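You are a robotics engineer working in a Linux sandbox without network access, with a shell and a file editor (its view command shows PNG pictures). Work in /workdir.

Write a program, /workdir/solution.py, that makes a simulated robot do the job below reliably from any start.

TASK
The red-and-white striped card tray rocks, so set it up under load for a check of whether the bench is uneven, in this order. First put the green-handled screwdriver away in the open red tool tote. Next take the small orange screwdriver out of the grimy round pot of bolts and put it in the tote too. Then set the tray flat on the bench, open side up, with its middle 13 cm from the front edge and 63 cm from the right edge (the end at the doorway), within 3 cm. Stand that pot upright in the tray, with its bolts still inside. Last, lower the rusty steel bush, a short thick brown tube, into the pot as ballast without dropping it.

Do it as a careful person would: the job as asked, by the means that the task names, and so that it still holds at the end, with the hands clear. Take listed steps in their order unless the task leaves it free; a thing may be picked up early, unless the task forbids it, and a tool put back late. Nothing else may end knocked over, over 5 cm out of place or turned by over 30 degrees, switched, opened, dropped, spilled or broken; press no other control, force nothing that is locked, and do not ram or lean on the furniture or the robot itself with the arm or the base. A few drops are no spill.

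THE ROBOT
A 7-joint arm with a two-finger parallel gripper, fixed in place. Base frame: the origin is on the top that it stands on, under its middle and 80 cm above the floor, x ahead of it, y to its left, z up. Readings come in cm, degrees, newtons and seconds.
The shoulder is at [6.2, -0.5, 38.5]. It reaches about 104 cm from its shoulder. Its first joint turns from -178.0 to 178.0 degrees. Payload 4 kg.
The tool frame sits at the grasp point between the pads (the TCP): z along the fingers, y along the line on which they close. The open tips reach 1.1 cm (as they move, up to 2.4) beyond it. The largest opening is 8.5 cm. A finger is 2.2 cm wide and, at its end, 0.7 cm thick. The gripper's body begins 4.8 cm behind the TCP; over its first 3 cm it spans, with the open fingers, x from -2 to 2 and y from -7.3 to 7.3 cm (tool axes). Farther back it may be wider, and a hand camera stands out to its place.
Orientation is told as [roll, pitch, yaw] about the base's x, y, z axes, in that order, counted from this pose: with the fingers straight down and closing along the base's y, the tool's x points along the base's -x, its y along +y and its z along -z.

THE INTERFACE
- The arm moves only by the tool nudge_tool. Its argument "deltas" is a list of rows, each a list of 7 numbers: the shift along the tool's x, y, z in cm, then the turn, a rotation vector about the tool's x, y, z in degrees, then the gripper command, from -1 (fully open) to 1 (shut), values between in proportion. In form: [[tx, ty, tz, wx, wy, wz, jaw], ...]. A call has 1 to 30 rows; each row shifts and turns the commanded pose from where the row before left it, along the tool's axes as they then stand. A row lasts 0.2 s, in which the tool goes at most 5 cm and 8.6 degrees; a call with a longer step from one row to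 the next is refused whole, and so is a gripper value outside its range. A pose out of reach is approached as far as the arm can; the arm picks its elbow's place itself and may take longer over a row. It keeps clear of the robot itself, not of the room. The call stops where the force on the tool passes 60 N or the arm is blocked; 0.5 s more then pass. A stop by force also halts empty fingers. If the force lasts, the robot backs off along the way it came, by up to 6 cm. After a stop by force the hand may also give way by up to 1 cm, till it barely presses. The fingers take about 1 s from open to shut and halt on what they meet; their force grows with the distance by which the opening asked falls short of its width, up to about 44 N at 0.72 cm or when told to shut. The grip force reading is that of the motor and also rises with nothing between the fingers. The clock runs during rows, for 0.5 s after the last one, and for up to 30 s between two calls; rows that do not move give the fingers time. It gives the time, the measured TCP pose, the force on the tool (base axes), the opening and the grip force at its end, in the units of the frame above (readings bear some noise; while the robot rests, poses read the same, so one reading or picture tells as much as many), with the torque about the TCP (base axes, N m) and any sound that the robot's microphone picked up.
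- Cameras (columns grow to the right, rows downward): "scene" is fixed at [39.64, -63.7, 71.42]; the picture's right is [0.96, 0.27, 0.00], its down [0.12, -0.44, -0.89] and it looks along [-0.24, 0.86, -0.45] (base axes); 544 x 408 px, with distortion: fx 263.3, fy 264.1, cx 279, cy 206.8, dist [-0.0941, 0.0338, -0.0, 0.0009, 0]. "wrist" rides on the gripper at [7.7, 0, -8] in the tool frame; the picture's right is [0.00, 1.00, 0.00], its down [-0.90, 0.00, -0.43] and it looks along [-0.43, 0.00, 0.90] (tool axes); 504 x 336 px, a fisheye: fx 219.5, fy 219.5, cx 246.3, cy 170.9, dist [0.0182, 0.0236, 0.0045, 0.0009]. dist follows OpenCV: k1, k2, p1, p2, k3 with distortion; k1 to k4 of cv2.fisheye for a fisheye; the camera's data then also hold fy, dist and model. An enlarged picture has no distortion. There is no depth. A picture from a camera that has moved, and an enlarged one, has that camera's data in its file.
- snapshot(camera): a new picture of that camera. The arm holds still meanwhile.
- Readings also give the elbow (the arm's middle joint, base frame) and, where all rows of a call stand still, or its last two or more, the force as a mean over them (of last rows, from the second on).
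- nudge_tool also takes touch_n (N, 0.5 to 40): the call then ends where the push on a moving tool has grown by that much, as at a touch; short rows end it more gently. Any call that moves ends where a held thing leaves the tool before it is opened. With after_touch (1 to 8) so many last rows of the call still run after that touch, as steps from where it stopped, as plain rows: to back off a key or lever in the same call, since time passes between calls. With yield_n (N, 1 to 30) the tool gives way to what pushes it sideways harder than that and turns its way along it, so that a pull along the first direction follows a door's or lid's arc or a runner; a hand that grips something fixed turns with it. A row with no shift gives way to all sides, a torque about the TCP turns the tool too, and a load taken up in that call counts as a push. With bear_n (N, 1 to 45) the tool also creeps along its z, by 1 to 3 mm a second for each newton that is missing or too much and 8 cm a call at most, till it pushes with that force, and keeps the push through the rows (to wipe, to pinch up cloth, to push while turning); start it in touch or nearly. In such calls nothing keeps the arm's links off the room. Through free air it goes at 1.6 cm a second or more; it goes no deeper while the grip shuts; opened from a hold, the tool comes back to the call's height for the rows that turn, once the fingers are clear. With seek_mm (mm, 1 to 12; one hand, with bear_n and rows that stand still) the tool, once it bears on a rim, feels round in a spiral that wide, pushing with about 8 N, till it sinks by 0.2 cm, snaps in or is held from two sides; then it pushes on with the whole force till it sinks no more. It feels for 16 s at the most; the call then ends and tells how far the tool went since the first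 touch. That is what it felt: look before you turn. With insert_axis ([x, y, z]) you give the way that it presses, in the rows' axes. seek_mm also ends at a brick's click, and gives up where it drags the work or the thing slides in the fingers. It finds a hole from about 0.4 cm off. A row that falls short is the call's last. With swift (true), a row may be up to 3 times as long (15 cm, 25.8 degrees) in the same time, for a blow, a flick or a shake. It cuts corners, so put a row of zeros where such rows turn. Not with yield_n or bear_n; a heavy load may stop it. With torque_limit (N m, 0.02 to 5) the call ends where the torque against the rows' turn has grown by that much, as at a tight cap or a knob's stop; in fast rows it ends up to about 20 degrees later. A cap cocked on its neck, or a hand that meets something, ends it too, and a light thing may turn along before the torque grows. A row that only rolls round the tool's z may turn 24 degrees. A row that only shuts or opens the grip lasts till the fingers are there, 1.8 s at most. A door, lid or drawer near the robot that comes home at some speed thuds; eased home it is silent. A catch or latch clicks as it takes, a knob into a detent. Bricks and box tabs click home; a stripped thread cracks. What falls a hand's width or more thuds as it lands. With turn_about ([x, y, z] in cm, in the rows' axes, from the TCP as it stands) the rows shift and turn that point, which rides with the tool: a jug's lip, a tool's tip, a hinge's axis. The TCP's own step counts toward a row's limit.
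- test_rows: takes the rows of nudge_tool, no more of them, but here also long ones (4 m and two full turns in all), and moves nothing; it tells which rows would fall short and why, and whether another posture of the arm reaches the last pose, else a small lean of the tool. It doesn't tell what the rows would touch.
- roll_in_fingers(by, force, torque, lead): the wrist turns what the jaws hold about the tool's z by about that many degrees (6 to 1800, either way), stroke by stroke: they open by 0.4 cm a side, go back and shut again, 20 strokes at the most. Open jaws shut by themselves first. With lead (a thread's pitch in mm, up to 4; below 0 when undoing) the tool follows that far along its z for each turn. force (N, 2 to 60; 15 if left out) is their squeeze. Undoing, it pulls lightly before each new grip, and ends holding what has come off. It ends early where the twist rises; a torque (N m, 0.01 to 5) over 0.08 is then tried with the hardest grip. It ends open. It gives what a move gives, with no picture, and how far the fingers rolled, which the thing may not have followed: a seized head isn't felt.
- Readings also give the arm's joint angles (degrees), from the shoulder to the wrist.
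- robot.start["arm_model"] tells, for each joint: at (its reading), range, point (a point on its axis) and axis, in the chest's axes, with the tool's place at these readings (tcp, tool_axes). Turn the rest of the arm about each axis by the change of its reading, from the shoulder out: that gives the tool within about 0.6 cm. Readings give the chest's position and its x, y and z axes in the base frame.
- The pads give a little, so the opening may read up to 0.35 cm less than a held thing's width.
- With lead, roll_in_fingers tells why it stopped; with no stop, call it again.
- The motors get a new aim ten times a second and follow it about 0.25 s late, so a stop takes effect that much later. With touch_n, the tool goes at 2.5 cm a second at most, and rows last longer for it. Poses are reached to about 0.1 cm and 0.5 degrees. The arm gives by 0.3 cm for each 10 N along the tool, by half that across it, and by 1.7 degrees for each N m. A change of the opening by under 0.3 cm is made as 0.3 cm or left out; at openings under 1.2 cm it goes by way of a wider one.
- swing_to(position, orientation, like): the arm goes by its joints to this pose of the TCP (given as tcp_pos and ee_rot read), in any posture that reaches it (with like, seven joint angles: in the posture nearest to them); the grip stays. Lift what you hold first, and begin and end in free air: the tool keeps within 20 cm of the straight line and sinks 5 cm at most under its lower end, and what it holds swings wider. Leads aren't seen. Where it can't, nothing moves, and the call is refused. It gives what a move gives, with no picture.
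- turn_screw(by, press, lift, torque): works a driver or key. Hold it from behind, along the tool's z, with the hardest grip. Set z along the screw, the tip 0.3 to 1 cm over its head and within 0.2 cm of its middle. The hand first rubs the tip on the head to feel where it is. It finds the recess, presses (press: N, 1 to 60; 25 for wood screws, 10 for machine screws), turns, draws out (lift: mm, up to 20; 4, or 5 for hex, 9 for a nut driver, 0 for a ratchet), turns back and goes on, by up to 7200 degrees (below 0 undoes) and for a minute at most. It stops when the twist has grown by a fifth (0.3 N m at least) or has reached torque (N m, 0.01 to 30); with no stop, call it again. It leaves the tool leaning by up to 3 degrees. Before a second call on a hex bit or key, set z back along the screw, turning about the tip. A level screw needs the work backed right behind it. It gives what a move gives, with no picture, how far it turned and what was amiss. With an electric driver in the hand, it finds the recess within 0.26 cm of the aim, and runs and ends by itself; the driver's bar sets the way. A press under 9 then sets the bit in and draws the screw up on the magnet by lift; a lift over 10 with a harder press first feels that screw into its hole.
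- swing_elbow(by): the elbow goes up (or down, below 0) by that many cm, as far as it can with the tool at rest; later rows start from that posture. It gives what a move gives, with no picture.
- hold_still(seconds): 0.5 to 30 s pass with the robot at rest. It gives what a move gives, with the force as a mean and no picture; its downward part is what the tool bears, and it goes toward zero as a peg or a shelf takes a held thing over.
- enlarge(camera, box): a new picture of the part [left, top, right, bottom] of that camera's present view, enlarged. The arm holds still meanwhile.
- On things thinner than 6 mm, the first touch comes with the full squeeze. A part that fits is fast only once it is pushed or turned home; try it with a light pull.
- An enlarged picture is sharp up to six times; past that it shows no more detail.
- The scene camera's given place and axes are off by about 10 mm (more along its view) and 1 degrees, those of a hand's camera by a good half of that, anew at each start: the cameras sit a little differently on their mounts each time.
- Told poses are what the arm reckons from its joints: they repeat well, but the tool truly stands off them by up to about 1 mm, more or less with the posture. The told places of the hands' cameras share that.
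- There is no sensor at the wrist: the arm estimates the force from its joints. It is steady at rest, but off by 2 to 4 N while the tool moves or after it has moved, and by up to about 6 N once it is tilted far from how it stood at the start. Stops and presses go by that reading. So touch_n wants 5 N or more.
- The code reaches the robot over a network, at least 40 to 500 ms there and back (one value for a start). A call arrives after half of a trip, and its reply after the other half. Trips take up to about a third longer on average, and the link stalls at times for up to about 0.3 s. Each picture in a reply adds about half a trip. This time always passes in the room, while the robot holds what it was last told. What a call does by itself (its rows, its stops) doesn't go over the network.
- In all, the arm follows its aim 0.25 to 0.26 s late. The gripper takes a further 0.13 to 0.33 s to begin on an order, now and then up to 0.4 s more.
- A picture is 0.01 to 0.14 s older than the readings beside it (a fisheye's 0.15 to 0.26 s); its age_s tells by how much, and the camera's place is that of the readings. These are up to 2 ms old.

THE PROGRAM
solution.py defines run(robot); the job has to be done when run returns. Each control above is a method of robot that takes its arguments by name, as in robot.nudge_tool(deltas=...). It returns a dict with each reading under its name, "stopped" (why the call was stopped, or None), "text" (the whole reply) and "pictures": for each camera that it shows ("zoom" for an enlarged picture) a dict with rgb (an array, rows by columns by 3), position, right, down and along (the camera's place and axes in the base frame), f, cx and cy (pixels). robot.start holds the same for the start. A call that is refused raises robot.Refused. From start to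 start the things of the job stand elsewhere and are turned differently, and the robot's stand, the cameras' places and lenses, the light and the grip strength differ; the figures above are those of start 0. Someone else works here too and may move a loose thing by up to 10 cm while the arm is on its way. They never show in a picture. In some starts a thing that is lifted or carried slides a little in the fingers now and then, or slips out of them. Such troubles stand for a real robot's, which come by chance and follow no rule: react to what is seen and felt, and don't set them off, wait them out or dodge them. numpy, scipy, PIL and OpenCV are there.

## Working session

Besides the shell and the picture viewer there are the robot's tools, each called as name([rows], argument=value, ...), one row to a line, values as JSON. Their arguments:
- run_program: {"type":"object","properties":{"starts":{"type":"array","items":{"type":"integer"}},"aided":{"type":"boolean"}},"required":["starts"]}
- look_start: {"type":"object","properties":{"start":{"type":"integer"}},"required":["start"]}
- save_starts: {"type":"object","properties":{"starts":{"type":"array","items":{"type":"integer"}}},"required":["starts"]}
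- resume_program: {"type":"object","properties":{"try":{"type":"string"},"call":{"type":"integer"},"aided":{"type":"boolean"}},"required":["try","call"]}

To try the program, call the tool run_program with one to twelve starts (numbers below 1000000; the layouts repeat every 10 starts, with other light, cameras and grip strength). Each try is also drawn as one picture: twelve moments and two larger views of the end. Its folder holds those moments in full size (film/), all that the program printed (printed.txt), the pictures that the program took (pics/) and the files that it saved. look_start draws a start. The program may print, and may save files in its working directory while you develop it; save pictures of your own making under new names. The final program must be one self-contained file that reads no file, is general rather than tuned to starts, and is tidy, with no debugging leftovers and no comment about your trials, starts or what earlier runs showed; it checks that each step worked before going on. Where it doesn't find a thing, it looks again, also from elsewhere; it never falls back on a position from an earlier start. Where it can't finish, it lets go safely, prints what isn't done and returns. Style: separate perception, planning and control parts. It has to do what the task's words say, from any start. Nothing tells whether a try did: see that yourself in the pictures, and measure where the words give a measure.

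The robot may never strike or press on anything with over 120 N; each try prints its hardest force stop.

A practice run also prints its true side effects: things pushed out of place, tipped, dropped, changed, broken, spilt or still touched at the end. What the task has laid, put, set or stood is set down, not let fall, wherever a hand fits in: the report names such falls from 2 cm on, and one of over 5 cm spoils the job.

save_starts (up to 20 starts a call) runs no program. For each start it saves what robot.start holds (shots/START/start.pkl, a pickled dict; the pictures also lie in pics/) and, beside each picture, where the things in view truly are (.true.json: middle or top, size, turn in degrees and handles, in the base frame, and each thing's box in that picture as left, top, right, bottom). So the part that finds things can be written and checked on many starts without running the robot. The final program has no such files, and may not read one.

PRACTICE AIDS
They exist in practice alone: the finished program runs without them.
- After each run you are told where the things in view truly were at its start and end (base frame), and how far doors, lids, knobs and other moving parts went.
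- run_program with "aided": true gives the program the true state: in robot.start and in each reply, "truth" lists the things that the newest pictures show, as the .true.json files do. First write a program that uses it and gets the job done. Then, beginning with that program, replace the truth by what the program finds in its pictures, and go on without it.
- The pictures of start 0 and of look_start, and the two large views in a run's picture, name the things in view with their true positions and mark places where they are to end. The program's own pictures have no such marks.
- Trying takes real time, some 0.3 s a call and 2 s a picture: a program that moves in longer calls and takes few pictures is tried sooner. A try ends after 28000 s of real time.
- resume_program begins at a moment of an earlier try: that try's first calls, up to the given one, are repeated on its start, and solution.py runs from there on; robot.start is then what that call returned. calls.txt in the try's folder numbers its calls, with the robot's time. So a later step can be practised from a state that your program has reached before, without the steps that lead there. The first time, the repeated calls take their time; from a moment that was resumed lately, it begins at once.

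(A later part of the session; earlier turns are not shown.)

```bash
cd /workdir; cat src/5_job.py; cat dev/tail.py dev/build.sh dev/lib.py
```

```text
# =====================================================================================
# THE JOB: look, plan, act and check, step by step
# =====================================================================================

class Scout:
    """Takes the camera about and keeps what is known of the room up to date."""
    NUDGE = 13.0  # how far from its last place a thing is looked for first

    def __init__(self, arm, planner):
        self.arm, self.planner, self.world, self.camera = arm, planner, planner.world, Camera(arm)

    def travel(self, tool):
        self.arm.follow(self.planner.route(self.arm.tool, tool), Arm.BRISK)
        self.arm.right_elbow()

    def look(self, target, span, distance, slants, spin=None):
        """Views of a round patch of the bench, one at each slant."""
        views = []
        for slant in slants:
            now = self.planner.kinematics.spin(self.arm.tool)
            self.travel(self.planner.viewpoint(target, distance, slant, np.clip(now, -90, 90) if spin is None else spin))
            views.append(self.camera.shoot(target + ring(span, 0, 12)))
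        return views

    def spot_tote(self):
        """Swing the camera out, facing away from the robot, till a large red thing shows."""
        azimuths = list(wrap(azimuth_of(self.arm.tool[:3, 3]) + np.array([0, 50, -50, 100, -100])))
        for _ in range(7):
            azimuth = azimuths.pop(0) if azimuths else 0.0
            tool = frame(60 * heading(azimuth) + 45 * UP, turn(heading(azimuth - 90), 25) @ fingers_down(azimuth))
            self.arm.swing(tool, self.planner.kinematics.joints(tool)[0])
            view = self.camera.shoot(65 * heading(azimuth) + ring(55, 0, 12))
            middle, area = red_patch(view)
            if area > 400 and abs(wrap(azimuth_of(middle) - azimuth)) < 20:
                return view, middle * (1, 1, 0)
            if area > 100:
                azimuths.insert(0, azimuth_of(middle))
        raise Setback("the tool tote is nowhere in sight")

    def survey(self):
        """Calibrate the camera, and find the tote, the bench's edges and the things on the bench."""
        first, rough = self.spot_tote()
        out = azimuth_of(rough)
        along, across = heading(out), heading(out + 90)
        strip = self.look(50 * along, 30, 46, [-0.25 * across], 100)
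        strip += self.look(44 * along, 30, 48, [0.1 * along], 0)
        strip += self.look(50 * along, 30, 46, [0.25 * across], -100)
        views = [first, *strip]
        for side in (1, -1):
            views += self.look(rough, 32, 52, [0.3 * side * across - 0.45 * along], -50 * side)
        self.camera.mount, agreeing = calibrate_mount(views)
        tote = find(TOTE, views, rough, 18)
        if agreeing < 100 or tote is None:
            raise Setback("the tool tote can't be made out")
        bench, score = find_bench(views, tote.pose)
        if score < 0.2:
            raise Setback("the bench's edges can't be made out")
        self.world.poses[TOTE] = tote.pose
        self.world.set_bench(bench)
        for shape in (TRAY, POT, BUSH, GREEN, ORANGE):
            self.note(shape, find(shape, strip, 48 * along, 36))

    def note(self, shape, sighting):
        if sighting is not None:
            self.world.poses[shape] = sighting.pose
        return sighting is not None

    def close_look(self, shape, pose):
        """Two views of a thing from either side of it."""
        slant = 0.36 * heading(pose[YAW] + 90 if shape in (GREEN, ORANGE, TRAY) else self.world.bench.azimuth)
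        if TOTE in self.world.poses and Tote.holds(self.world.poses[TOTE], pose):
            tote = self.world.poses[TOTE]
            side = np.sign(to_local(tote, pose[:3])[1]) * heading(tote[YAW] + 90)
            slants = [0.02 * side - 0.4 * heading(tote[YAW]), 0.45 * side - 0.4 * heading(tote[YAW])]
            return self.look(pose[:3], 13, 34, slants)
        slant *= np.sign(slant @ (self.arm.tool[:3, 3] - pose[:3])) or 1
        middle = pose[:3] + (4 * axes_of(pose)[:, 2] if shape is GREEN else 0)
        return self.look(middle, 14 if shape in (GREEN, TRAY) else 10, 28, [slant, -slant])

    def inspect(self, shape, pose):
        """Look closely for a thing near a pose, and again if it isn't quite there. Tells whether it was found."""
        for _ in range(3):
            views = self.close_look(shape, pose)
            if not self.note(shape, find(shape, views, pose[:3], self.NUDGE)):
                return False
            pose, expected = self.world.poses[shape], pose
            if np.linalg.norm(pose[:3] - expected[:3]) < 3.0:
                break
        self.keep_track(views, but=shape)
        return True

    def keep_track(self, views, but=None):
        """Follow the other things on the bench, in case that one has been moved."""
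        for shape in (TRAY, POT, BUSH):
            pose = self.world.poses.get(shape)
            if shape is not but and pose is not None and not convincing(shape, assess(shape, views, frame_of(pose))):
                self.note(shape, find(shape, views, pose[:3], self.NUDGE))

    def locate(self, shape):
        """Find a thing where it was last, or else wherever wider looks along the bench show it."""
        last = self.world.poses.get(shape)
        if last is not None and self.inspect(shape, last):
            return self.world.poses[shape]
        self.world.poses.pop(shape, None)
        spots = [self.world.bench.point(right, front) for front in (12.0, 35.0) for right in (62.0, 40.0, 84.0, 20.0)]
        for spot in ([] if last is None else [last[:3] * (1, 1, 0)]) + spots:
            slant = 0.3 * heading(self.world.bench.azimuth + 90)
            sighting = find(shape, self.look(spot, 24, 42, [slant, -slant]), spot, 24)
            if sighting is not None and self.inspect(shape, sighting.pose):
                return self.world.poses[shape]
        raise Setback(f"the {shape.name} can't be found")

    def glance(self, shape, behind=None):
        """Check from where the hand is that a thing is still in its place; tells how far it has moved, or inf."""
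        pose = self.world.poses[shape]
        view = self.camera.shoot(to_base(pose, ring(shape.reach + 3, 0, 12)) if shape in (TOTE, TRAY) else
                                 to_base(pose, 1.3 * shape.surface()))
        if behind is not None:
            view.hide_behind(behind)
        sighting = refine(shape, [view], pose, [X, Y, YAW] if shape in (TOTE, TRAY) else [X, Y], 0.1)
        return (np.linalg.norm(sighting.pose[:3] - pose[:3]), sighting.pose) if convincing(shape, sighting) else (np.inf, pose)

    def in_hand(self, shape, expected):
        """How the held thing sits in the hand, or None where it isn't there."""
        tool = self.arm.tool
        view = self.camera.shoot(carried(tool @ expected, 1.2 * shape.surface()))
        sighting = find_in_hand(shape, view, tool, expected, self.arm.opening)
        return np.linalg.inv(tool) @ frame_of(sighting.pose) if convincing(shape, sighting) else None


class Job:
    TRAY_FROM_RIGHT, TRAY_FROM_FRONT = 63.0, 13.0
    ATTEMPTS = 4

    def __init__(self, robot):
        self.arm, self.world = Arm(robot), World()
        self.planner = Planner(Kinematics(robot.start), self.world)
        self.scout = Scout(self.arm, self.planner)
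        self.held = self.grasp = self.in_hand = None

    # ---- taking hold and letting go

    def pick_up(self, shape, grasp, lift):
        self.scout.travel(backed_off(grasp.tool, Planner.APPROACH))
        self.arm.set_opening(grasp.opening)
        if self.scout.glance(shape)[0] > 0.5:
            raise Setback(f"the {shape.name} isn't where it was")
        self.arm.follow([backed_off(grasp.tool, 4.5)], Arm.STEADY)
        self.arm.follow([grasp.tool], Arm.SLOW, touch=10)
        self.arm.set_opening(0.0)
        if abs(self.arm.opening - grasp.width) > 0.7:
            raise Setback(f"the fingers missed the {shape.name}")
        self.held, self.grasp = shape, grasp
        self.in_hand = np.linalg.inv(grasp.tool) @ frame_of(self.world.poses[shape])
        self.arm.follow([shifted(grasp.tool, lift * UP)], Arm.SLOW)
        self.check_hold()

    def check_hold(self):
        in_hand = self.scout.in_hand(self.held, self.in_hand)
        if in_hand is not None:
            self.in_hand = in_hand

    def lower(self, tool, early, late):
        """Go down to a pose, creeping from a little above it to a little below, till the thing rests."""
        above = shifted(tool, early * UP)
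        if self.arm.tool[2, 3] > above[2, 3]:
            self.arm.follow([above], Arm.SLOW, touch=12)
        self.arm.feel_along([shifted(tool, -late * UP)], Arm.CREEP, touch=6)
        return self.arm.tool[2, 3] - tool[2, 3]

    def release(self, gap, way_out):
        self.world.poses[self.held] = pose_of(self.arm.tool @ self.in_hand)
        self.held = None
        self.arm.set_opening(self.arm.opening + gap)
        self.arm.follow(way_out, Arm.SLOW, touch=15)
        self.arm.set_opening(Hand.MAX_OPENING)

    def carry(self, goal, room):
        for waypoint in self.planner.carry(self.held, self.in_hand, self.arm.tool, goal, room):
            self.arm.follow([waypoint], Arm.STEADY)
            self.arm.right_elbow()

    def set_down(self, spot, early=0.8):
        tool = resting(self.held, self.arm.tool, self.in_hand, spot)
        self.arm.follow([shifted(tool, (self.arm.tool[2, 3] - tool[2, 3]) * UP)], Arm.SLOW)
        self.lower(tool, early, 0.3)
        self.release(1.5, [backed_off(self.arm.tool, 7.0)])

    def move(self, shape, spot, turns):
        grasp, goal = self.planner.transfer(shape, spot, turns)
        self.pick_up(shape, grasp, 1.5)
        self.carry(goal, 1.2)
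        self.check_hold()
        self.set_down(spot)

    # ---- the steps

    def put_away(self, shape):
        pose = self.scout.locate(shape)
        if Tote.holds(self.world.poses[TOTE], pose):
            return True
        grasp, _ = self.planner.grasp(shape)
        self.pick_up(shape, grasp, 3.0)
        path = self.planner.tote_entry(shape, self.in_hand, round(self.arm.opening + 1.0, 1), self.arm.tool)
        self.carry(path[0], 4.0)
        self.arm.follow(path[:1], Arm.STEADY)
        self.scout.glance(TOTE, carried(self.arm.tool @ self.in_hand, shape.surface()))
        self.check_hold()
        last = between(path[-2], path[-1], [0.8])[0]
        self.arm.follow([*path[1:-1], last], Arm.SLOW, touch=12)
        self.arm.feel_along([path[-1], shifted(path[-1], -0.5 * UP)], Arm.CREEP, touch=6)
        self.release(1.0, path[::-1])
        return False

    def park(self, shape, tray_goal):
        self.scout.locate(shape)
        for spot in self.planner.parking_spots(shape, tray_goal):
            return self.move(shape, spot, (0, -30, 30, -60, 60, -90, 90))

    def set_tray(self):
        target = self.world.bench.point(self.TRAY_FROM_RIGHT, self.TRAY_FROM_FRONT)
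        pose = self.scout.locate(TRAY)
        if np.linalg.norm(pose[:2] - target[:2]) < 1.8:
            return True
        goal, in_the_way = self.planner.tray_goal(target)
        if in_the_way:
            self.park(in_the_way[0], goal)
        else:
            self.move(TRAY, goal[:3], (goal[YAW] - pose[YAW],))
        return False

    def stand_pot(self):
        tray, pot = self.world.poses[TRAY], self.scout.locate(POT)
        if np.linalg.norm(pot[:2] - tray[:2]) < 3.0:
            return True
        spot = tray[:3] + Tray.FLOOR * UP
        grasp, goal = self.planner.transfer(POT, spot, (0, -15, 15, -30, 30, -60, 60, -90, 90),
                                            lambda tool: 4 * abs(tool[:3, 1] @ heading(tray[YAW])))
        self.pick_up(POT, grasp, 1.5)
        self.carry(goal, 1.2)
        self.check_hold()
        self.scout.glance(TRAY, carried(self.arm.tool @ self.in_hand, POT.surface()))
        self.set_down(spot, 2.6)
        return False

    def lower_bush(self):
        pot, bush = self.world.poses[POT], self.scout.locate(BUSH)
        if np.linalg.norm(pot[:2] - bush[:2]) < 4.0:
            return True
        spot = np.r_[pot[:2], Tray.FLOOR + Pot.FLOOR]
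        grasp, goal = self.planner.transfer(BUSH, spot, (0, -30, 30, -60, 60, -90, 90))
        self.pick_up(BUSH, grasp, 1.5)
        self.carry(goal, 1.2)
        self.check_hold()
        self.scout.glance(POT, carried(self.arm.tool @ self.in_hand, BUSH.surface()))
        self.set_down(spot, 2.6)
        return False

    def do(self):
        self.scout.survey()
        for step in (lambda: self.put_away(GREEN), lambda: self.put_away(ORANGE), self.set_tray, self.stand_pot, self.lower_bush):
            for _ in range(self.ATTEMPTS):
                if step():
                    break


def run(robot):
    Job(robot).do()


# ---------------- development logging
import pickle as _pk, time as _tm, traceback as _tb
np.set_printoptions(suppress=True, precision=2, linewidth=220)
_LOG = open("log.txt", "w"); _VIEWS = []; _ST = {"truth": {}, "n": 0, "t0": _tm.time()}
_NAMES = {"green screwdriver": GREEN, "small orange screwdriver": ORANGE, "striped card tray": TRAY, "grimy bolt pot": POT, "rusty steel bush": BUSH, "open red tool tote": TOTE}
def _log(*a):
    print(*a, file=_LOG, flush=True)
def _centre(shape, pose):
    off = {GREEN: 5.45, ORANGE: 2.6, TRAY: 1.05, POT: 3.3, BUSH: 0, TOTE: 9}[shape]
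    return to_base(pose, (0, 0, off))
def _s(shape, s):
    if s is None: return "None"
    t = _ST["truth"].get(shape)
    e = "" if t is None else f" ERR {_centre(shape, s.pose) - t['centre']} tyaw {t['yaw']} ttilt {t['tilt']}"
    return f"{s.pose} e{s.edges:.2f} c{s.colour:.2f} s{s.seen:.2f}{e}"
class _Proxy:
    def __init__(s, r): s._r = r; s.start = r.start; s.Refused = r.Refused
    def __getattr__(s, name):
        f = getattr(s._r, name)
        def call(**k):
            try: r = f(**k)
            except s.Refused as e:
                _log("   REFUSED", name, e); raise
            _ST["n"] += 1
            for t in r.get("truth") or []:
                if t["name"] in _NAMES and "centre" in t: _ST["truth"][_NAMES[t["name"]]] = t
            if name == "enlarge":
                _ST["last_truth"] = r.get("truth")
            elif name != "hold_still":
                _log(f"   #{_ST['n']} {name[:5]} {len(k.get('deltas', []))} {k.get('touch_n', '')} t{r['time']} p{r['tcp_pos']} r{r['ee_rot']} F{r['force']} w{r['gripper_width']}/{r['gripper_force']} q {r['joint angles'][1]},{r['joint angles'][2]},{r['joint angles'][6]}", r["stopped"] or "", r.get("sound") or r.get("sounds") or "")
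                if r["stopped"]: _log("      TEXT", r["text"][:500].replace("\n", " | "))
            return r
        return call
_View = View
class View(_View):
    def __init__(s, picture, tool, opening, mount):
        super().__init__(picture, tool, opening, mount)
        s.id = len(_VIEWS)
        _VIEWS.append(dict(picture=picture, tool=tool, opening=opening, mount=mount, truth=_ST.get("last_truth"), call=_ST["n"]))
def _wrap_find(name):
    f = globals()[name]
    def g(*a, **k):
        t = _tm.process_time(); r = f(*a, **k)
        shape = a[0] if not isinstance(a[0], list) else {"find_tote": TOTE, "find_tray": TRAY, "find_pot": POT}.get(name, BUSH)
        views = a[0] if isinstance(a[0], list) else a[1] if isinstance(a[1], list) else [a[1]]
        _log(f" {name} {shape.name} v{[v.id for v in views]} {_s(shape, r)} {_tm.process_time() - t:.1f}s")
        return r
    globals()[name] = g
for _n in [n for n in list(globals()) if n.startswith("find_") and n not in ("find_bench", "find_border")]: _wrap_find(_n)
def _wrap_method(cls, name, result=True):
    f = getattr(cls, name)
    def fmt(x):
        if hasattr(x, "name"): return x.name
        if isinstance(x, Grasp): return f"Grasp({pose_of(x.tool)[:3]} z{x.tool[:3,2]} x{x.tool[:3,0]} c{x.cost:.1f})"
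        if isinstance(x, np.ndarray): return f"F({x[:3,3]} z{x[:3,2]})" if x.shape == (4, 4) else str(x) if x.size < 8 else "arr"
        if isinstance(x, (tuple, list)): return "(" + ", ".join(map(fmt, x)) + ")"
        if isinstance(x, float): return f"{x:.2f}"
        return str(x)[:60]
    def g(s, *a, **k):
        t = _tm.process_time()
        if not result: _log(f"{name.upper()} {fmt(a)}")
        try: r = f(s, *a, **k)
        except Setback as e:
            if not getattr(e, "logged", 0): _log(f"!! SETBACK in {name}: {e}"); e.logged = 1
            raise
        if result: _log(f" {name} {fmt(a[:1])} -> {fmt(r)} {_tm.process_time() - t:.1f}s")
        return r
    setattr(cls, name, g)
for _c, _ns, _r in ((Job, "put_away park set_tray stand_pot lower_bush pick_up set_down release recover put_back", False), (Job, "lower", True),
                    (Scout, "locate survey", False), (Scout, "in_hand glance", True), (Planner, "grasp carry tray_goal parking_spots tote_path", True)):
    for _n in _ns.split():
        if hasattr(_c, _n): _wrap_method(_c, _n, _r)
_convincing = convincing
def convincing(shape, s, *a, **k):
    r = _convincing(shape, s, *a, **k)
    import sys
    who = sys._getframe(1).f_code.co_name
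    if who not in ("find", "in_hand"): _log(f"  conv[{who}] {shape.name} {r} {_s(shape, s)}")
    return r
_run = run
def run(robot):
    try: _run(_Proxy(robot))
    except Exception:
        _log(_tb.format_exc()); print(_tb.format_exc()[-600:])
    finally:
        _log("real", round(_tm.time() - _ST["t0"]), "cpu", round(_tm.process_time()))
        _pk.dump(_VIEWS, open("views.pkl", "wb"))
#!/bin/bash
cd /workdir
cat src/[1-5]_*.py > solution.py
if [ "$1" != final ]; then cat dev/tail.py >> solution.py; fi
if [ -n "$2" ]; then cat $2 >> solution.py; fi
python3 -m py_compile solution.py && wc -l solution.py
import sys,pickle,time,glob,os
os.chdir('/workdir')
exec(''.join(open(f).read() for f in sorted(glob.glob('src/[1-3]_*.py'))))
sys.path.insert(0,'dev'); from mont import mont
np.set_printoptions(suppress=True,precision=2,linewidth=200)
NAMES={"green screwdriver": GREEN, "small orange screwdriver": ORANGE, "striped card tray": TRAY, "grimy bolt pot": POT, "rusty steel bush": BUSH, "open red tool tote": TOTE}
def rundir(r): return r if os.path.isdir(r) else sorted(glob.glob(f'runs/{r}*'))[-1]
def load(r):
    L=pickle.load(open(rundir(r)+'/views.pkl','rb')); m=L[-1]['mount']; V=[]
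    for i,l in enumerate(L):
        v=View(l['picture'],l['tool'],l['opening'],m); v.id=i; v.tool=l['tool']; v.opening=l['opening']; v.call=l['call']
        v.truth={NAMES[t['name']]:t for t in (l['truth'] or []) if t['name'] in NAMES and 'centre' in t}; V.append(v)
    return V
def centre(shape,pose): return to_base(pose,(0,0,{GREEN:5.45,ORANGE:2.6,TRAY:1.05,POT:3.3,BUSH:0,TOTE:9}[shape]))
def draw(v,items=(),k=1,gamma=0.8):
    im=(255*(v.rgb[...,::-1]/255.)**gamma).astype(np.uint8); im=cv2.resize(im,None,fx=k,fy=k,interpolation=cv2.INTER_CUBIC)
    for (shape,f),c in zip(items,[(0,255,0),(255,0,255),(0,255,255),(255,255,0)]):
        f=frame_of(np.array(f,float)) if np.ndim(f)==1 else f
        p,t,s=shape.outline(((v.eye-f[:3,3])@f[:3,:3])[None])
        for q in v.project(carried(f,p[0][s[0]])): cv2.circle(im,tuple(np.round((q+.5)*k-.5).astype(int)),1,c,-1)
    cv2.putText(im,'v%d'%v.id,(5,40),0,.6,(0,255,255),1)
    return im
def show(s): return None if s is None else f"{s.pose} e{s.edges:.2f} c{s.colour:.2f} s{s.seen:.2f}"
if __name__=='__main__':
    V=load(sys.argv[1]); ids=[int(a) for a in sys.argv[3:]] or range(len(V))
    mont([draw(V[i]) for i in ids],min(len(ids),int(sys.argv[2])),'view/a.png',min(1,3.6/int(sys.argv[2])),False)
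```

```bash
cd /workdir; cut -c1-200 runs/008_start1/log.txt | grep -v "conv\[keep" | awk '/^STAND_POT/{f=1} f' | head -90; ls runs/008_start1; cat shots/1/pics/*scene*.true.json 2>/dev/null | head -0; ls shots | head -30
```

```text
STAND_POT ()
LOCATE (pot of bolts)
   #155 nudge 6  t309.6 p[52.85, 0.48, 17.57] r[-12.9, 15.2, 105.5] F[-0.2, 0.4, 1.4] w8.52/0.0 q 32.9,10.8,-104.9  
   #158 nudge 10  t313.4 p[60.39, -2.08, 19.12] r[9.5, -5.6, 151.5] F[-0.8, 0.6, 0.7] w8.52/0.0 q 52.2,-20.2,-42.2  
   #159 swing 0  t314.5 p[60.37, -2.07, 19.19] r[9.5, -5.5, 151.4] F[0.3, 0.3, 0.8] w8.52/0.1 q 51.3,-15.2,-39.7  
 find_pot pot of bolts v[30, 31] [58.93 -4.89  0.    0.    0.    0.  ] e0.86 c1.00 s1.00 ERR [-0.07  0.11  0.  ] tyaw 0.0 ttilt 0 0.4s
 find_standing_bush steel bush v[30, 31] [60.9   5.61  3.3   0.    0.    0.  ] e0.77 c0.49 s1.00 ERR [-0.1   0.11  0.  ] tyaw 165.0 ttilt 0 0.1s
 find_lying_bush steel bush v[30, 31] [ 55.57  10.24   2.1  -35.79  90.     0.  ] e0.27 c0.79 s0.55 ERR [-5.43  4.74 -1.2 ] tyaw 165.0 ttilt 0 0.5s
 grasp (pot of bolts) -> (Grasp([62.5  -8.47  6.02] z[ 0.  0. -1.] x[-0.71 -0.71  0.  ] c0.0), F([51.58  0.13  6.22] z[ 0.  0. -1.])) 1.2s
PICK_UP (pot of bolts, Grasp([62.5  -8.47  6.02] z[ 0.  0. -1.] x[-0.71 -0.71  0.  ] c0.0), 1.50)
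   #162 nudge 27  t323.9 p[62.51, -8.5, 14.94] r[0.1, -0.1, 45.1] F[1.0, -0.8, 1.6] w8.52/0.0 q 50.4,8.2,-120.3  
   #163 nudge 2  t325.7 p[62.5, -8.43, 14.94] r[0.0, -0.1, 45.1] F[0.9, -1.5, 1.0] w2.36/0.2 q 50.4,8.2,-120.3  
  conv[glance] pot of bolts True [58.98 -4.87  0.    0.    0.    0.  ] e0.81 c1.00 s0.90 ERR [-0.02  0.13  0.  ] tyaw 0.0 ttilt 0
 glance (pot of bolts) -> (0.05, [58.98 -4.87  0.    0.    0.    0.  ]) 0.1s
   #166 nudge 4  t328.3 p[62.53, -8.46, 10.5] r[0.1, -0.1, 45.1] F[-0.1, -0.2, 1.9] w2.36/0.1 q 54.4,8.1,-119.6  
   #167 nudge 9 10 t330.6 p[62.53, -8.45, 5.99] r[0.1, -0.1, 45.1] F[0.8, 0.1, 2.1] w2.36/0.0 q 58.9,7.8,-118.9  
   #168 nudge 2  t332.2 p[62.47, -8.41, 6.16] r[0.8, -0.1, 45.2] F[0.3, 0.2, 4.4] w0.27/34.5 q 59.0,7.6,-118.6  
   #169 nudge 3  t333.3 p[62.52, -8.51, 7.42] r[-0.9, -0.1, 45.1] F[0.6, 0.6, -1.1] w0.27/34.5 q 57.1,8.5,-119.3  
 find_in_hand pot of bolts v[33] [59.31 -5.01  0.94  0.13 -3.05 -1.57] e0.80 c1.00 s0.54 ERR [-0.17  0.38 -0.17] tyaw 0.0 ttilt 4 0.2s
 in_hand (pot of bolts) -> F([-0.2   4.85  6.41] z[ 0.02  0.04 -1.  ]) 0.3s
 carry (pot of bolts) -> (F([62.51 -8.5   8.6 ] z[ 0.01 -0.01 -1.  ]), F([62.51 -8.5   8.6 ] z[ 0.01 -0.01 -1.  ]), F([62.51 -8.5  10.4 ] z[ 0.01 -0.01 -1.  ]), F([57.05 -4.18 10.32] z[ 0.01 -0.   -1.
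   #172 nudge 1  t335.5 p[62.53, -8.5, 8.59] r[-0.9, -0.1, 45.1] F[0.3, 0.2, -0.2] w0.27/34.9 q 55.9,8.7,-119.3  
   #173 nudge 1  t336.3 p[62.53, -8.51, 8.61] r[-0.9, -0.1, 45.1] F[0.1, 0.5, 0.0] w0.27/34.5 q 55.9,8.8,-119.3  
   #174 nudge 2  t337.2 p[62.47, -8.47, 10.37] r[-0.9, -0.1, 45.1] F[0.0, 0.4, -0.7] w0.27/34.3 q 54.1,9.1,-119.3  
   #175 nudge 5  t338.8 p[57.1, -4.19, 10.37] r[-0.4, -0.1, 59.7] F[0.9, -1.3, -0.5] w0.27/34.8 q 48.9,4.3,-111.3  
   #176 nudge 5  t340.4 p[51.64, 0.16, 10.2] r[0.0, 0.2, 75.1] F[1.3, -0.9, -0.4] w0.27/34.8 q 44.9,1.1,-103.9  
 find_in_hand pot of bolts v[34] [46.96  1.57  3.84 30.1  -1.73 -1.15] e0.77 c0.97 s0.54 ERR [-0.26  0.28 -0.16] tyaw 30.0 ttilt 3 0.2s
 in_hand (pot of bolts) -> F([-0.18  4.89  6.36] z[ 0.01  0.04 -1.  ]) 0.2s
  conv[glance] card tray True [46.76  1.46  0.   89.97  0.    0.  ] e0.85 c0.39 s0.42 ERR [ 0.06  0.06 -0.05] tyaw 90.0 ttilt 0
 glance (card tray) -> (0.05, [46.76  1.46  0.   89.97  0.    0.  ]) 0.1s
SET_DOWN ([46.71  1.44  0.2 ], 2.60)
   #181 nudge 1  t343.7 p[51.61, -0.03, 10.24] r[1.9, 0.7, 75.1] F[0.4, 0.3, -0.8] w0.27/34.8 q 45.6,1.3,-103.8  
   #182 nudge 3 12 t344.9 p[51.57, 0.0, 8.96] r[2.0, 0.6, 75.0] F[0.8, 0.0, 0.5] w0.27/35.0 q 47.2,1.2,-103.5  
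   #183 nudge 20 6 t348.0 p[51.62, 0.02, 7.7] r[2.1, 0.6, 75.0] F[-0.4, -0.6, 0.9] w0.27/34.1 q 48.8,1.3,-103.3 stopped in row 13: the force on the tool changed by as much as was asked; the commanded 
      TEXT time: 348.0 | tcp_pos: [51.62, 0.02, 7.7] | ee_rot: [2.1, 0.6, 75.0] | force: [-0.4, -0.6, 0.9] | moment: [-0.01, 0.06, 0.09] | gripper_width: 0.27 | gripper_force: 34.1 | joint angles: [0.
 lower (F([51.61  0.01  6.38] z[-0.04 -0.   -1.  ])) -> 1.32 0.0s
RELEASE (1.50, (F([51.89  0.02 14.69] z[-0.04 -0.   -1.  ])))
   #184 nudge 2  t349.3 p[51.62, 0.02, 7.69] r[2.1, 0.6, 75.0] F[0.0, -1.2, 0.4] w1.8/0.1 q 48.8,1.3,-103.3  
   #185 nudge 15 15 t352.9 p[51.89, -0.0, 14.75] r[2.0, 0.6, 75.0] F[0.8, -0.5, -0.1] w1.8/0.0 q 40.8,2.2,-103.0  
   #186 nudge 2  t354.9 p[51.87, 0.02, 14.69] r[2.0, 0.6, 75.0] F[1.3, -0.4, 1.0] w8.52/0.0 q 40.8,2.2,-103.0  
STAND_POT ()
LOCATE (pot of bolts)
   #187 nudge 8  t357.1 p[51.86, 7.18, 19.32] r[19.5, 7.1, 105.2] F[0.1, -0.5, 0.1] w8.52/0.0 q 47.7,-0.4,-93.2  
   #190 nudge 6  t360.1 p[41.5, 6.72, 19.52] r[-5.9, 15.6, 118.1] F[1.4, -1.6, 2.0] w8.52/0.0 q 23.6,1.8,-116.9  
 find_pot pot of bolts v[36, 37] [46.68  1.13  0.    0.    0.    0.  ] e0.56 c0.90 s1.00 ERR [-0.52  0.03 -1.  ] tyaw 31.0 ttilt 8 0.4s
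 find_tray card tray v[36, 37] [47.24  1.5   0.   90.43  0.    0.  ] e0.69 c0.26 s1.00 ERR [ 0.04  0.1  -0.05] tyaw 90.0 ttilt 0 0.6s
 find_standing_bush steel bush v[36, 37] [54.88 -5.83  3.3   0.    0.    0.  ] e0.22 c0.86 s1.00 ERR [ -6.12 -11.33   0.  ] tyaw 165.0 ttilt 0 0.1s
 find_lying_bush steel bush v[36, 37] [ 55.92  -6.21   2.1  -11.79  90.     0.  ] e0.35 c0.81 s0.97 ERR [ -5.08 -11.71  -1.2 ] tyaw 165.0 ttilt 0 0.4s
LOWER_BUSH ()
LOCATE (steel bush)
   #193 nudge 6  t364.8 p[53.98, 10.93, 20.59] r[-12.3, 18.7, 115.6] F[-0.1, -1.5, 0.2] w8.52/0.0 q 31.9,3.6,-115.5  
   #196 nudge 8  t368.2 p[64.3, 10.63, 21.67] r[16.9, 1.0, 123.7] F[-0.8, -0.3, 1.4] w8.52/0.1 q 61.6,-9.0,-74.1  
 find_standing_bush steel bush v[38, 39] [60.93  5.6   3.3   0.    0.    0.  ] e0.84 c0.61 s1.00 ERR [-0.07  0.1   0.  ] tyaw 165.0 ttilt 0 0.3s
 find_pot pot of bolts v[38, 39] [47.71  1.04  0.    0.    0.    0.  ] e0.37 c1.00 s0.65 ERR [ 0.51 -0.06 -1.  ] tyaw 31.0 ttilt 8 0.2s
 grasp (steel bush) -> (Grasp([60.93  5.6   6.04] z[ 0.  0. -1.] x[0.87 0.5  0.  ] c0.0), F([46.68  1.13  6.64] z[ 0.  0. -1.])) 0.5s
PICK_UP (steel bush, Grasp([60.93  5.6   6.04] z[ 0.  0. -1.] x[0.87 0.5  0.  ] c0.0), 1.50)
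   #199 nudge 18  t374.5 p[60.97, 5.51, 15.08] r[-0.1, 0.2, -150.2] F[0.4, 1.1, 1.3] w8.52/0.1 q 52.8,-31.4,1.7  
   #200 swing 0  t375.8 p[60.94, 5.62, 15.06] r[0.0, 0.0, -150.2] F[0.6, 0.2, 0.7] w8.52/0.0 q 50.4,-20.5,9.2  
   #201 nudge 2  t377.2 p[60.94, 5.62, 15.06] r[0.0, 0.1, -150.2] F[0.7, 0.3, 0.7] w6.44/0.1 q 50.4,-20.5,9.1  
  conv[glance] steel bush True [60.93  5.49  3.3   0.    0.    0.  ] e0.83 c0.66 s1.00 ERR [-0.07 -0.01  0.  ] tyaw 165.0 ttilt 0
 glance (steel bush) -> (0.11, [60.93  5.49  3.3   0.    0.    0.  ]) 0.1s
   #204 nudge 4  t379.8 p[60.98, 5.56, 10.53] r[-0.1, -0.1, -149.7] F[0.2, -0.3, 1.5] w6.44/0.0 q 54.6,-19.0,8.8  
   #205 nudge 9 10 t382.1 p[60.89, 5.67, 5.99] r[-0.1, -0.2, -150.2] F[0.5, 0.4, 2.1] w6.44/0.1 q 59.0,-17.2,7.4  
   #206 nudge 2  t384.2 p[60.92, 5.66, 6.05] r[0.2, -0.2, -150.3] F[0.5, -1.3, 1.1] w4.2/38.9 q 58.8,-16.9,7.1  
   #207 nudge 3  t385.3 p[60.9, 5.56, 7.51] r[-0.1, 0.3, -149.8] F[-0.4, 0.4, -3.1] w4.2/39.1 q 57.3,-17.8,8.2  
 find_in_hand steel bush v[41] [60.86  5.6   4.76  0.2   0.01  0.62] e0.64 c0.44 s0.75 ERR [-0.14  0.    0.06] tyaw 165.0 ttilt 0 0.2s
 in_hand (steel bush) -> None 0.2s
 carry (steel bush) -> (F([60.9   5.56  7.49] z[ 0.  0. -1.]), F([57.11  4.38  7.49] z[ 0.  0. -1.]), F([57.11  4.38 14.09] z[ 0.  0. -1.]), F([52.37  2.9  14.09] z[ 0.  0. -1.]), F([46.68  1.13 14.08
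   #210 swing 0  t388.0 p[60.91, 5.59, 7.49] r[-0.1, 0.2, -149.8] F[-1.4, 0.1, -2.0] w4.2/39.6 q 56.2,-10.3,15.0  
   #211 nudge 3  t389.1 p[57.05, 4.37, 7.55] r[-0.1, 0.3, -149.8] F[0.5, -0.1, -2.4] w4.2/39.0 q 52.8,-9.9,14.6  
   #212 nudge 5  t390.7 p[57.13, 4.37, 14.05] r[-0.1, 0.3, -149.8] F[1.2, 0.1, -3.9] w4.2/39.3 q 46.1,-11.7,15.8  
   #213 nudge 4  t392.1 p[52.43, 2.86, 14.15] r[-0.2, -0.2, -150.3] F[0.9, 1.1, -3.1] w4.2/39.2 q 41.9,-11.4,15.7  
   #214 nudge 5  t393.6 p[46.64, 1.18, 14.02] r[0.2, -0.1, -149.8] F[0.5, 0.3, -4.3] w4.2/38.4 q 37.3,-10.8,15.9  
 find_in_hand steel bush v[42] [46.61  1.16 11.29  0.2  -0.01 -0.22] e0.80 c0.97 s0.74 ERR [-0.09 -0.04 -0.01] tyaw 165.0 ttilt 0 0.2s
 in_hand (steel bush) -> F([-0.03 -0.01  2.73] z[ 0.  0. -1.]) 0.3s
  conv[glance] pot of bolts True [46.69  1.09  0.    0.    0.    0.  ] e0.62 c0.98 s0.66 ERR [-0.11  0.09 -0.4 ] tyaw 34.0 ttilt 0
 glance (pot of bolts) -> (0.04, [46.69  1.09  0.    0.    0.    0.  ]) 0.1s
SET_DOWN ([46.68  1.13  0.6 ], 2.60)
   #219 nudge 1  t396.9 p[46.75, 1.11, 13.99] r[0.2, -0.1, -149.8] F[0.2, -0.1, -4.0] w4.2/39.4 q 37.4,-10.8,16.1  
   #220 nudge 10 12 t399.5 p[46.69, 1.17, 9.23] r[-0.1, 0.3, -149.8] F[-0.1, -0.5, -0.7] w4.2/39.0 q 43.5,-8.6,15.0  
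   #221 nudge 20 6 t402.1 p[46.7, 1.16, 8.19] r[-0.5, 0.0, -149.8] F[0.2, -0.4, -0.9] w4.2/39.4 q 45.1,-8.5,15.2 stopped in row 10: the force on the tool changed by as much as was asked; the commanded
      TEXT time: 402.1 | tcp_pos: [46.7, 1.16, 8.19] | ee_rot: [-0.5, 0.0, -149.8] | force: [0.2, -0.4, -0.9] | moment: [-0.16, 0.21, 0.15] | gripper_width: 4.2 | gripper_force: 39.4 | joint angles: [
 lower (F([46.71  1.13  6.63] z[ 0. -0. -1.])) -> 1.56 0.0s
RELEASE (1.50, (F([46.73  1.11 15.19] z[-0.    0.01 -1.  ])))
   #222 nudge 2  t403.7 p[46.71, 1.16, 8.19] r[-0.5, 0.0, -149.8] F[0.3, -0.7, 2.4] w5.76/0.1 q 45.1,-8.5,15.2  
   #223 nudge 14 15 t407.0 p[46.78, 1.11, 15.25] r[-0.5, 0.0, -149.8] F[1.0, -0.1, 0.7] w5.76/0.1 q 36.1,-12.3,17.3  
   #224 nudge 2  t408.6 p[46.79, 1.11, 15.25] r[-0.5, 0.0, -149.8] F[1.1, -0.3, 0.6] w8.52/0.0 q 36.1,-12.2,17.4  
LOWER_BUSH ()
LOCATE (steel bush)
   #225 nudge 4  t410.0 p[48.01, -1.66, 24.64] r[-9.3, -5.3, -151.6] F[-0.3, 1.0, 0.8] w8.52/0.2 q 33.3,-17.3,27.3  
calls.txt
film
film.png
log.txt
pics
printed.txt
solution.py
views.pkl
0
1
10
11
12
13
14
15
16
17
18
19
2
3
4
5
6
7
8
9
```

```bash
cd /workdir; python3 dev/lib.py 008 4 33 34 35 36 42 43 44 45; ls runs/008_start1/film; tail -50 runs/008_start1/calls.txt | head -5; sed -n 178,186p runs/008_start1/calls.txt | cut -c1-200
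```

```text
00_0s.png
01_27s.png
02_55s.png
03_82s.png
04_117s.png
05_151s.png
06_179s.png
07_231s.png
08_288s.png
09_360s.png
10_426s.png
11_522s.png
244 435.9 s enlarge
245 438.5 s nudge_tool
246 439.6 s hold_still
247 439.6 s enlarge
248 445.7 s nudge_tool
178 341.6 s enlarge
179 342.8 s hold_still
180 342.8 s enlarge
181 343.7 s nudge_tool
182 344.9 s nudge_tool
183 348.0 s nudge_tool
184 349.3 s nudge_tool
185 352.9 s nudge_tool
186 354.9 s nudge_tool
```

View /workdir/view/a.png

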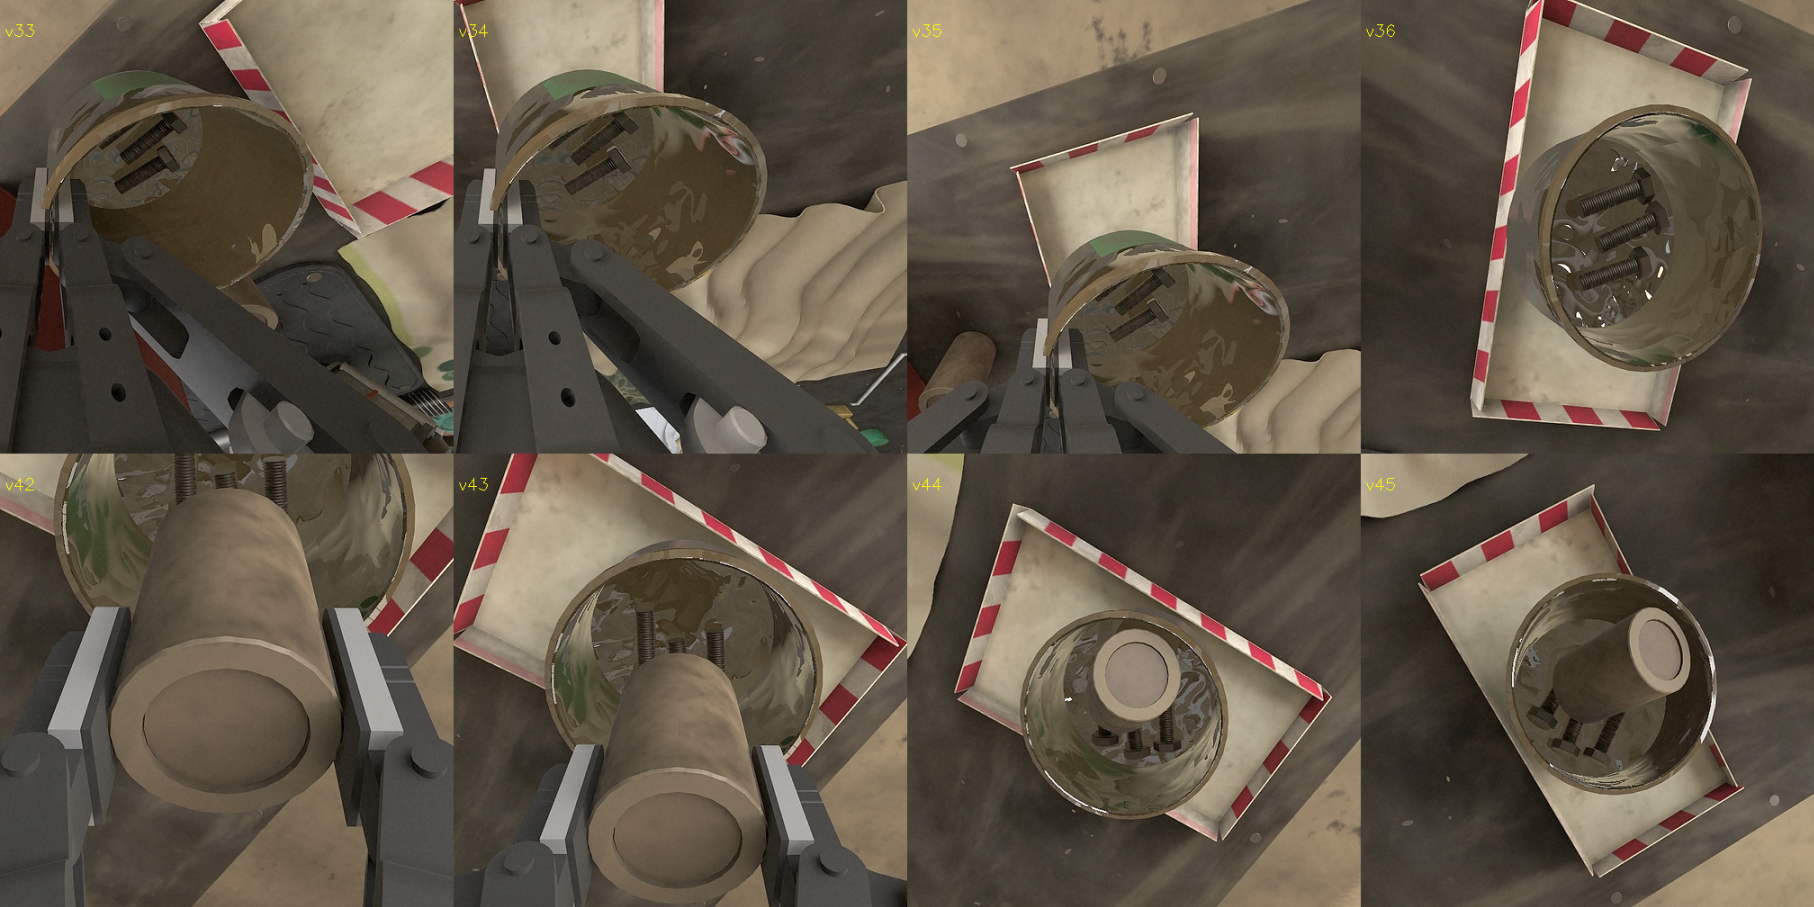

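```bash
cd /workdir; cut -c1-170 runs/008_start1/log.txt | grep -v "conv\[keep" | awk '/^STAND_POT/{exit} {print}' | grep -v "^   #" | head -90
```

```text
SURVEY ()
 find_tote tool tote v[1, 2, 3, 4, 5, 6] [87.91  1.15  0.    0.12  0.    0.  ] e0.91 c0.78 s1.00 ERR [-0.09  0.15 -0.  ] tyaw 0.0 ttilt 0 1.5s
 find_tray card tray v[2, 3, 4] [ 41.45  -0.5    0.   -89.95   0.     0.  ] e0.79 c0.51 s1.00 ERR [-0.95  0.1  -0.05] tyaw 90.0 ttilt 0 1.1s
 find_pot pot of bolts v[2, 3, 4] [59.   -4.93  0.    0.    0.    0.  ] e0.85 c0.97 s1.00 ERR [-0.    0.07  0.  ] tyaw 0.0 ttilt 0 1.8s
 find_standing_bush steel bush v[2, 3, 4] [60.99  5.61  3.3   0.    0.    0.  ] e0.90 c0.65 s1.00 ERR [-0.01  0.11  0.  ] tyaw 165.0 ttilt 0 2.3s
 find_screwdriver green screwdriver v[2, 3, 4] [42.38  4.28  1.89 91.54 92.32  0.  ] e0.83 c1.00 s1.00 ERR [-0.16  0.32 -0.83] tyaw 90.0 ttilt 4 0.7s
 find_screwdriver orange screwdriver v[2, 3, 4] [ 57.63  -3.06   4.52 -48.57 127.25   0.  ] e0.58 c0.75 s1.00 ERR [-0.1   0.39 -0.16] tyaw 15.0 ttilt 58 0.7s
PUT_AWAY (green screwdriver)
LOCATE (green screwdriver)
 find_screwdriver green screwdriver v[7, 8] [42.4   4.23  2.17 90.38 85.2   0.  ] e0.84 c1.00 s1.00 ERR [-0.03  0.26  0.13] tyaw 90.0 ttilt 4 0.7s
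 find_pot pot of bolts v[7, 8] [53.42 -4.05  0.    0.    0.    0.  ] e0.25 c0.94 s0.85 ERR [-5.58  0.95  0.  ] tyaw 0.0 ttilt 0 0.1s
 find_standing_bush steel bush v[7, 8] [66.51  4.47  3.3   0.    0.    0.  ] e0.09 c0.83 s0.24 ERR [ 5.51 -1.03  0.  ] tyaw 165.0 ttilt 0 0.1s
 find_lying_bush steel bush v[7, 8] [67.09  5.38  2.1  72.37 90.    0.  ] e0.34 c0.77 s0.59 ERR [ 6.09 -0.12 -1.2 ] tyaw 165.0 ttilt 0 0.3s
 grasp (green screwdriver) -> (Grasp([42.41  3.51  3.14] z[-0.   0.6 -0.8] x[ 0.01 -0.8  -0.6 ] c0.0), None) 0.1s
PICK_UP (green screwdriver, Grasp([42.41  3.51  3.14] z[-0.   0.6 -0.8] x[ 0.01 -0.8  -0.6 ] c0.0), 3.00)
  conv[glance] green screwdriver True [42.35  4.31  2.17 90.38 85.2   0.  ] e0.52 c1.00 s1.00 ERR [-0.08  0.34  0.13] tyaw 90.0 ttilt 4
 glance (green screwdriver) -> (0.09, [42.35  4.31  2.17 90.38 85.2   0.  ]) 0.1s
 find_in_hand green screwdriver v[10] [42.32  4.28  5.49 89.02 81.4   0.  ] e0.40 c0.69 s0.73 ERR [0.01 0.17 0.9 ] tyaw 90.0 ttilt 4 0.4s
 in_hand (green screwdriver) -> F([-0.25  0.06  0.95] z[-0.88 -0.02  0.47]) 0.4s
 tote_path (green screwdriver) -> (0.62, 0.74, (F([83.04 -7.31 27.5 ] z[ 0.42 -0.09 -0.9 ]), F([83.04 -7.31 17.5 ] z[ 0.42 -0.09 -0.9 ]), F([81.42 -6.41 14.57] z[ 0.41  0
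 carry (green screwdriver) -> (F([42.4   3.5   7.44] z[-0.01  0.6  -0.8 ]), F([43.13  3.31  7.41] z[ 0.01  0.59 -0.81]), F([43.13  3.31 24.51] z[ 0.01  0.59 -0.81]), F([6
  conv[glance] tool tote True [87.97  1.28  0.    0.41  0.    0.  ] e0.88 c0.71 s0.61 ERR [-0.03  0.28  0.  ] tyaw 0.0 ttilt 0
 glance (tool tote) -> (0.14, [87.97  1.28  0.    0.41  0.    0.  ]) 0.1s
 find_in_hand green screwdriver v[12] [ 82.62  -8.6   25.84  11.25 123.38   0.  ] e0.56 c1.00 s0.96 ERR [-1.22 -2.21 -2.16] tyaw 23.0 ttilt 22 0.4s
 in_hand (green screwdriver) -> F([ 1.51 -0.47  1.39] z[-0.56 -0.06  0.82]) 0.5s
RELEASE (1.00, (F([82.92 -3.63  3.72] z[ 0.37  0.19 -0.91]), F([79.42 -4.08 12.24] z[ 0.52  0.35 -0.78]), F([81.42 -6.41 14.57] z[ 0.41  0.04 -0.91]), F([83.04 -7.31 17.5
PUT_AWAY (green screwdriver)
LOCATE (green screwdriver)
 find_screwdriver green screwdriver v[13, 14] [ 82.35  -3.52   3.92  62.79 101.62   0.  ] e0.46 c0.83 s1.00 ERR [-0.61 -0.07  1.32] tyaw 67.0 ttilt 30 0.8s
 find_tray card tray v[13, 14] None 0.2s
 find_pot pot of bolts v[13, 14] [71.71 -4.23  0.    0.    0.    0.  ] e0.10 c1.00 s1.00 ERR [12.71  0.77  0.  ] tyaw 0.0 ttilt 0 0.1s
 find_standing_bush steel bush v[13, 14] [70.35  7.61  3.3   0.    0.    0.  ] e0.08 c0.39 s0.76 ERR [9.35 2.11 0.  ] tyaw 165.0 ttilt 0 0.1s
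 find_lying_bush steel bush v[13, 14] [ 67.69   9.43   2.1  -72.23  90.     0.  ] e0.13 c0.48 s1.00 ERR [ 6.69  3.93 -1.2 ] tyaw 165.0 ttilt 0 0.2s
PUT_AWAY (orange screwdriver)
LOCATE (orange screwdriver)
 find_screwdriver orange screwdriver v[15, 16] [ 57.69  -3.2    4.64 -50.98 122.61   0.  ] e0.63 c0.92 s1.00 ERR [-0.03  0.1   0.14] tyaw 15.0 ttilt 58 0.7s
 grasp (orange screwdriver) -> (Grasp([57.7  -3.21  5.89] z[-0.01  0.01 -1.  ] x[-0.63  0.78  0.01] c0.0), None) 0.2s
PICK_UP (orange screwdriver, Grasp([57.7  -3.21  5.89] z[-0.01  0.01 -1.  ] x[-0.63  0.78  0.01] c0.0), 3.00)
  conv[glance] orange screwdriver True [ 57.69  -3.3    4.64 -50.98 122.61   0.  ] e0.57 c0.76 s1.00 ERR [-0.03  0.    0.14] tyaw 15.0 ttilt 58
 glance (orange screwdriver) -> (0.10, [ 57.69  -3.3    4.64 -50.98 122.61   0.  ]) 0.1s
 find_in_hand orange screwdriver v[18] [ 57.92  -3.54   7.9  -50.45 124.91   0.  ] e0.61 c0.76 s0.77 ERR [ 0.08 -0.18  0.31] tyaw 15.0 ttilt 58 0.3s
 in_hand (orange screwdriver) -> F([-0.36 -0.09  1.01] z[-0.83  0.01  0.56]) 0.4s
 tote_path (orange screwdriver) -> (0.32, 0.83, (F([76.88  9.57 27.35] z[ 0.49  0.12 -0.87]), F([76.88  9.57 17.35] z[ 0.49  0.12 -0.87]), F([75.09  8.02 14.26] z[ 0.39 -
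 carry (orange screwdriver) -> (F([57.76 -3.21 16.12] z[-0.01  0.01 -1.  ]), F([61.13 -0.95 15.73] z[ 0.08  0.02 -1.  ]), F([61.13 -0.95 26.53] z[ 0.08  0.02 -1.  ]), F([
  conv[glance] tool tote True [88.06  1.11  0.   -0.17  0.    0.  ] e0.84 c0.61 s0.67 ERR [0.06 0.11 0.  ] tyaw 0.0 ttilt 0
 glance (tool tote) -> (0.16, [88.06  1.11  0.   -0.17  0.    0.  ]) 0.1s
 find_in_hand orange screwdriver v[20] [ 77.63   9.41  26.72 -24.04 102.34   0.  ] e0.44 c0.00 s0.77 ERR [ 0.05 -0.13  0.36] tyaw 46.0 ttilt 80 0.4s
 in_hand (orange screwdriver) -> None 0.4s
      TEXT time: 222.8 | tcp_pos: [78.11, 4.53, 2.99] | ee_rot: [0.0, -19.7, -73.1] | force: [-0.5, -1.4, 0.8] | moment: [-0.02, -0.24, 0.04] | gripper_width: 1.56 | grip
RELEASE (1.00, (F([78.09  4.56  3.21] z[ 0.11 -0.32 -0.94]), F([74.07  8.13 14.98] z[ 0.26 -0.53 -0.81]), F([75.09  8.02 14.26] z[ 0.39 -0.09 -0.92]), F([76.88  9.57 17.3
PUT_AWAY (orange screwdriver)
LOCATE (orange screwdriver)
 find_screwdriver orange screwdriver v[21, 22] [ 77.92   4.59   1.38 -63.47 116.52   0.  ] e0.54 c0.91 s1.00 ERR [ 0.06  1.01 -0.69] tyaw 19.0 ttilt 88 1.4s
 find_tray card tray v[21, 22] None 0.2s
 find_standing_bush steel bush v[21, 22] [61.77 -5.36  3.3   0.    0.    0.  ] e0.35 c0.64 s0.78 ERR [  0.77 -10.86   0.  ] tyaw 165.0 ttilt 0 0.1s
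 find_lying_bush steel bush v[21, 22] [60.51 -4.9   2.1   0.73 90.    0.  ] e0.34 c0.79 s0.87 ERR [ -0.49 -10.4   -1.2 ] tyaw 165.0 ttilt 0 0.2s
SET_TRAY ()
LOCATE (card tray)
 find_tray card tray v[23, 24] [42.47 -0.55  0.   89.97  0.    0.  ] e0.79 c0.45 s1.00 ERR [ 0.07  0.05 -0.05] tyaw 90.0 ttilt 0 0.9s
 find_standing_bush steel bush v[23, 24] [57.16 -6.91  3.3   0.    0.    0.  ] e0.38 c0.51 s0.60 ERR [ -3.84 -12.41   0.  ] tyaw 165.0 ttilt 0 0.1s
 find_lying_bush steel bush v[23, 24] [ 58.32  -3.51   2.1  -45.06  90.     0.  ] e0.28 c0.62 s1.00 ERR [-2.68 -9.01 -1.2 ] tyaw 165.0 ttilt 0 0.3s
 tray_goal ([47.01  1.13  0.  ]) -> ([46.73  1.41  0.   90.    0.    0.  ], ()) 0.1s
 grasp (card tray) -> (Grasp([47.8   1.94  3.02] z[ 0.  0. -1.] x[-0. -1.  0.] c1.2), F([52.06  3.91  3.02] z[ 0.  0. -1.])) 0.2s
PICK_UP (card tray, Grasp([47.8   1.94  3.02] z[ 0.  0. -1.] x[-0. -1.  0.] c1.2), 1.50)
  conv[glance] card tray True [42.47 -0.46  0.   90.13  0.    0.  ] e0.84 c0.47 s0.93 ERR [ 0.07  0.14 -0.05] tyaw 90.0 ttilt 0
 glance (card tray) -> (0.09, [42.47 -0.46  0.   90.13  0.    0.  ]) 0.1s
 find_in_hand card tray v[26] [42.57 -0.66  1.49 90.   -0.1  -0.1 ] e0.84 c0.43 s0.67 ERR [ 0.07  0.04 -0.06] tyaw 90.0 ttilt 0 0.3s
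 in_hand (card tray) -> F([2.53 5.24 3.06] z[ 0.  0. -1.]) 0.3s
 carry (card tray) -> (F([47.81  1.87  4.53] z[ 0.  0. -1.]), F([49.51  2.69  4.53] z[ 0.  0. -1.]), F([52.06  3.91  4.53] z[ 0.  0. -1.])) 0.0s
 find_in_hand card tray v[27] [46.8   1.35  1.54 90.   -0.15 -0.05] e0.84 c0.35 s0.67 ERR [ 0.    0.05 -0.01] tyaw 90.0 ttilt 0 0.2s
 in_hand (card tray) -> F([2.59 5.23 3.05] z[ 0.  0. -1.]) 0.3s
SET_DOWN ([46.73  1.41  0.  ])
      TEXT time: 291.2 | tcp_pos: [52.01, 3.97, 2.99] | ee_rot: [0.0, 0.0, 90.0] | force: [-0.5, -0.1, 2.9] | moment: [-0.07, 0.06, 0.1] | gripper_width: 0.27 | gripper_f
 lower (F([51.96  4.    3.04] z[-0. -0. -1.])) -> -0.05 0.0s
RELEASE (1.50, (F([52.01  3.97  9.99] z[ 0.  0. -1.])))
SET_TRAY ()
LOCATE (card tray)
 find_tray card tray v[28, 29] [46.71  1.44  0.   90.03  0.    0.  ] e0.80 c0.40 s1.00 ERR [ 0.01  0.04 -0.05] tyaw 90.0 ttilt 0 1.0s
```

```bash
cd /workdir; python3 dev/lib.py 008 4 10 11 12 13 18 19 20 21
```

```text
(no output)
```

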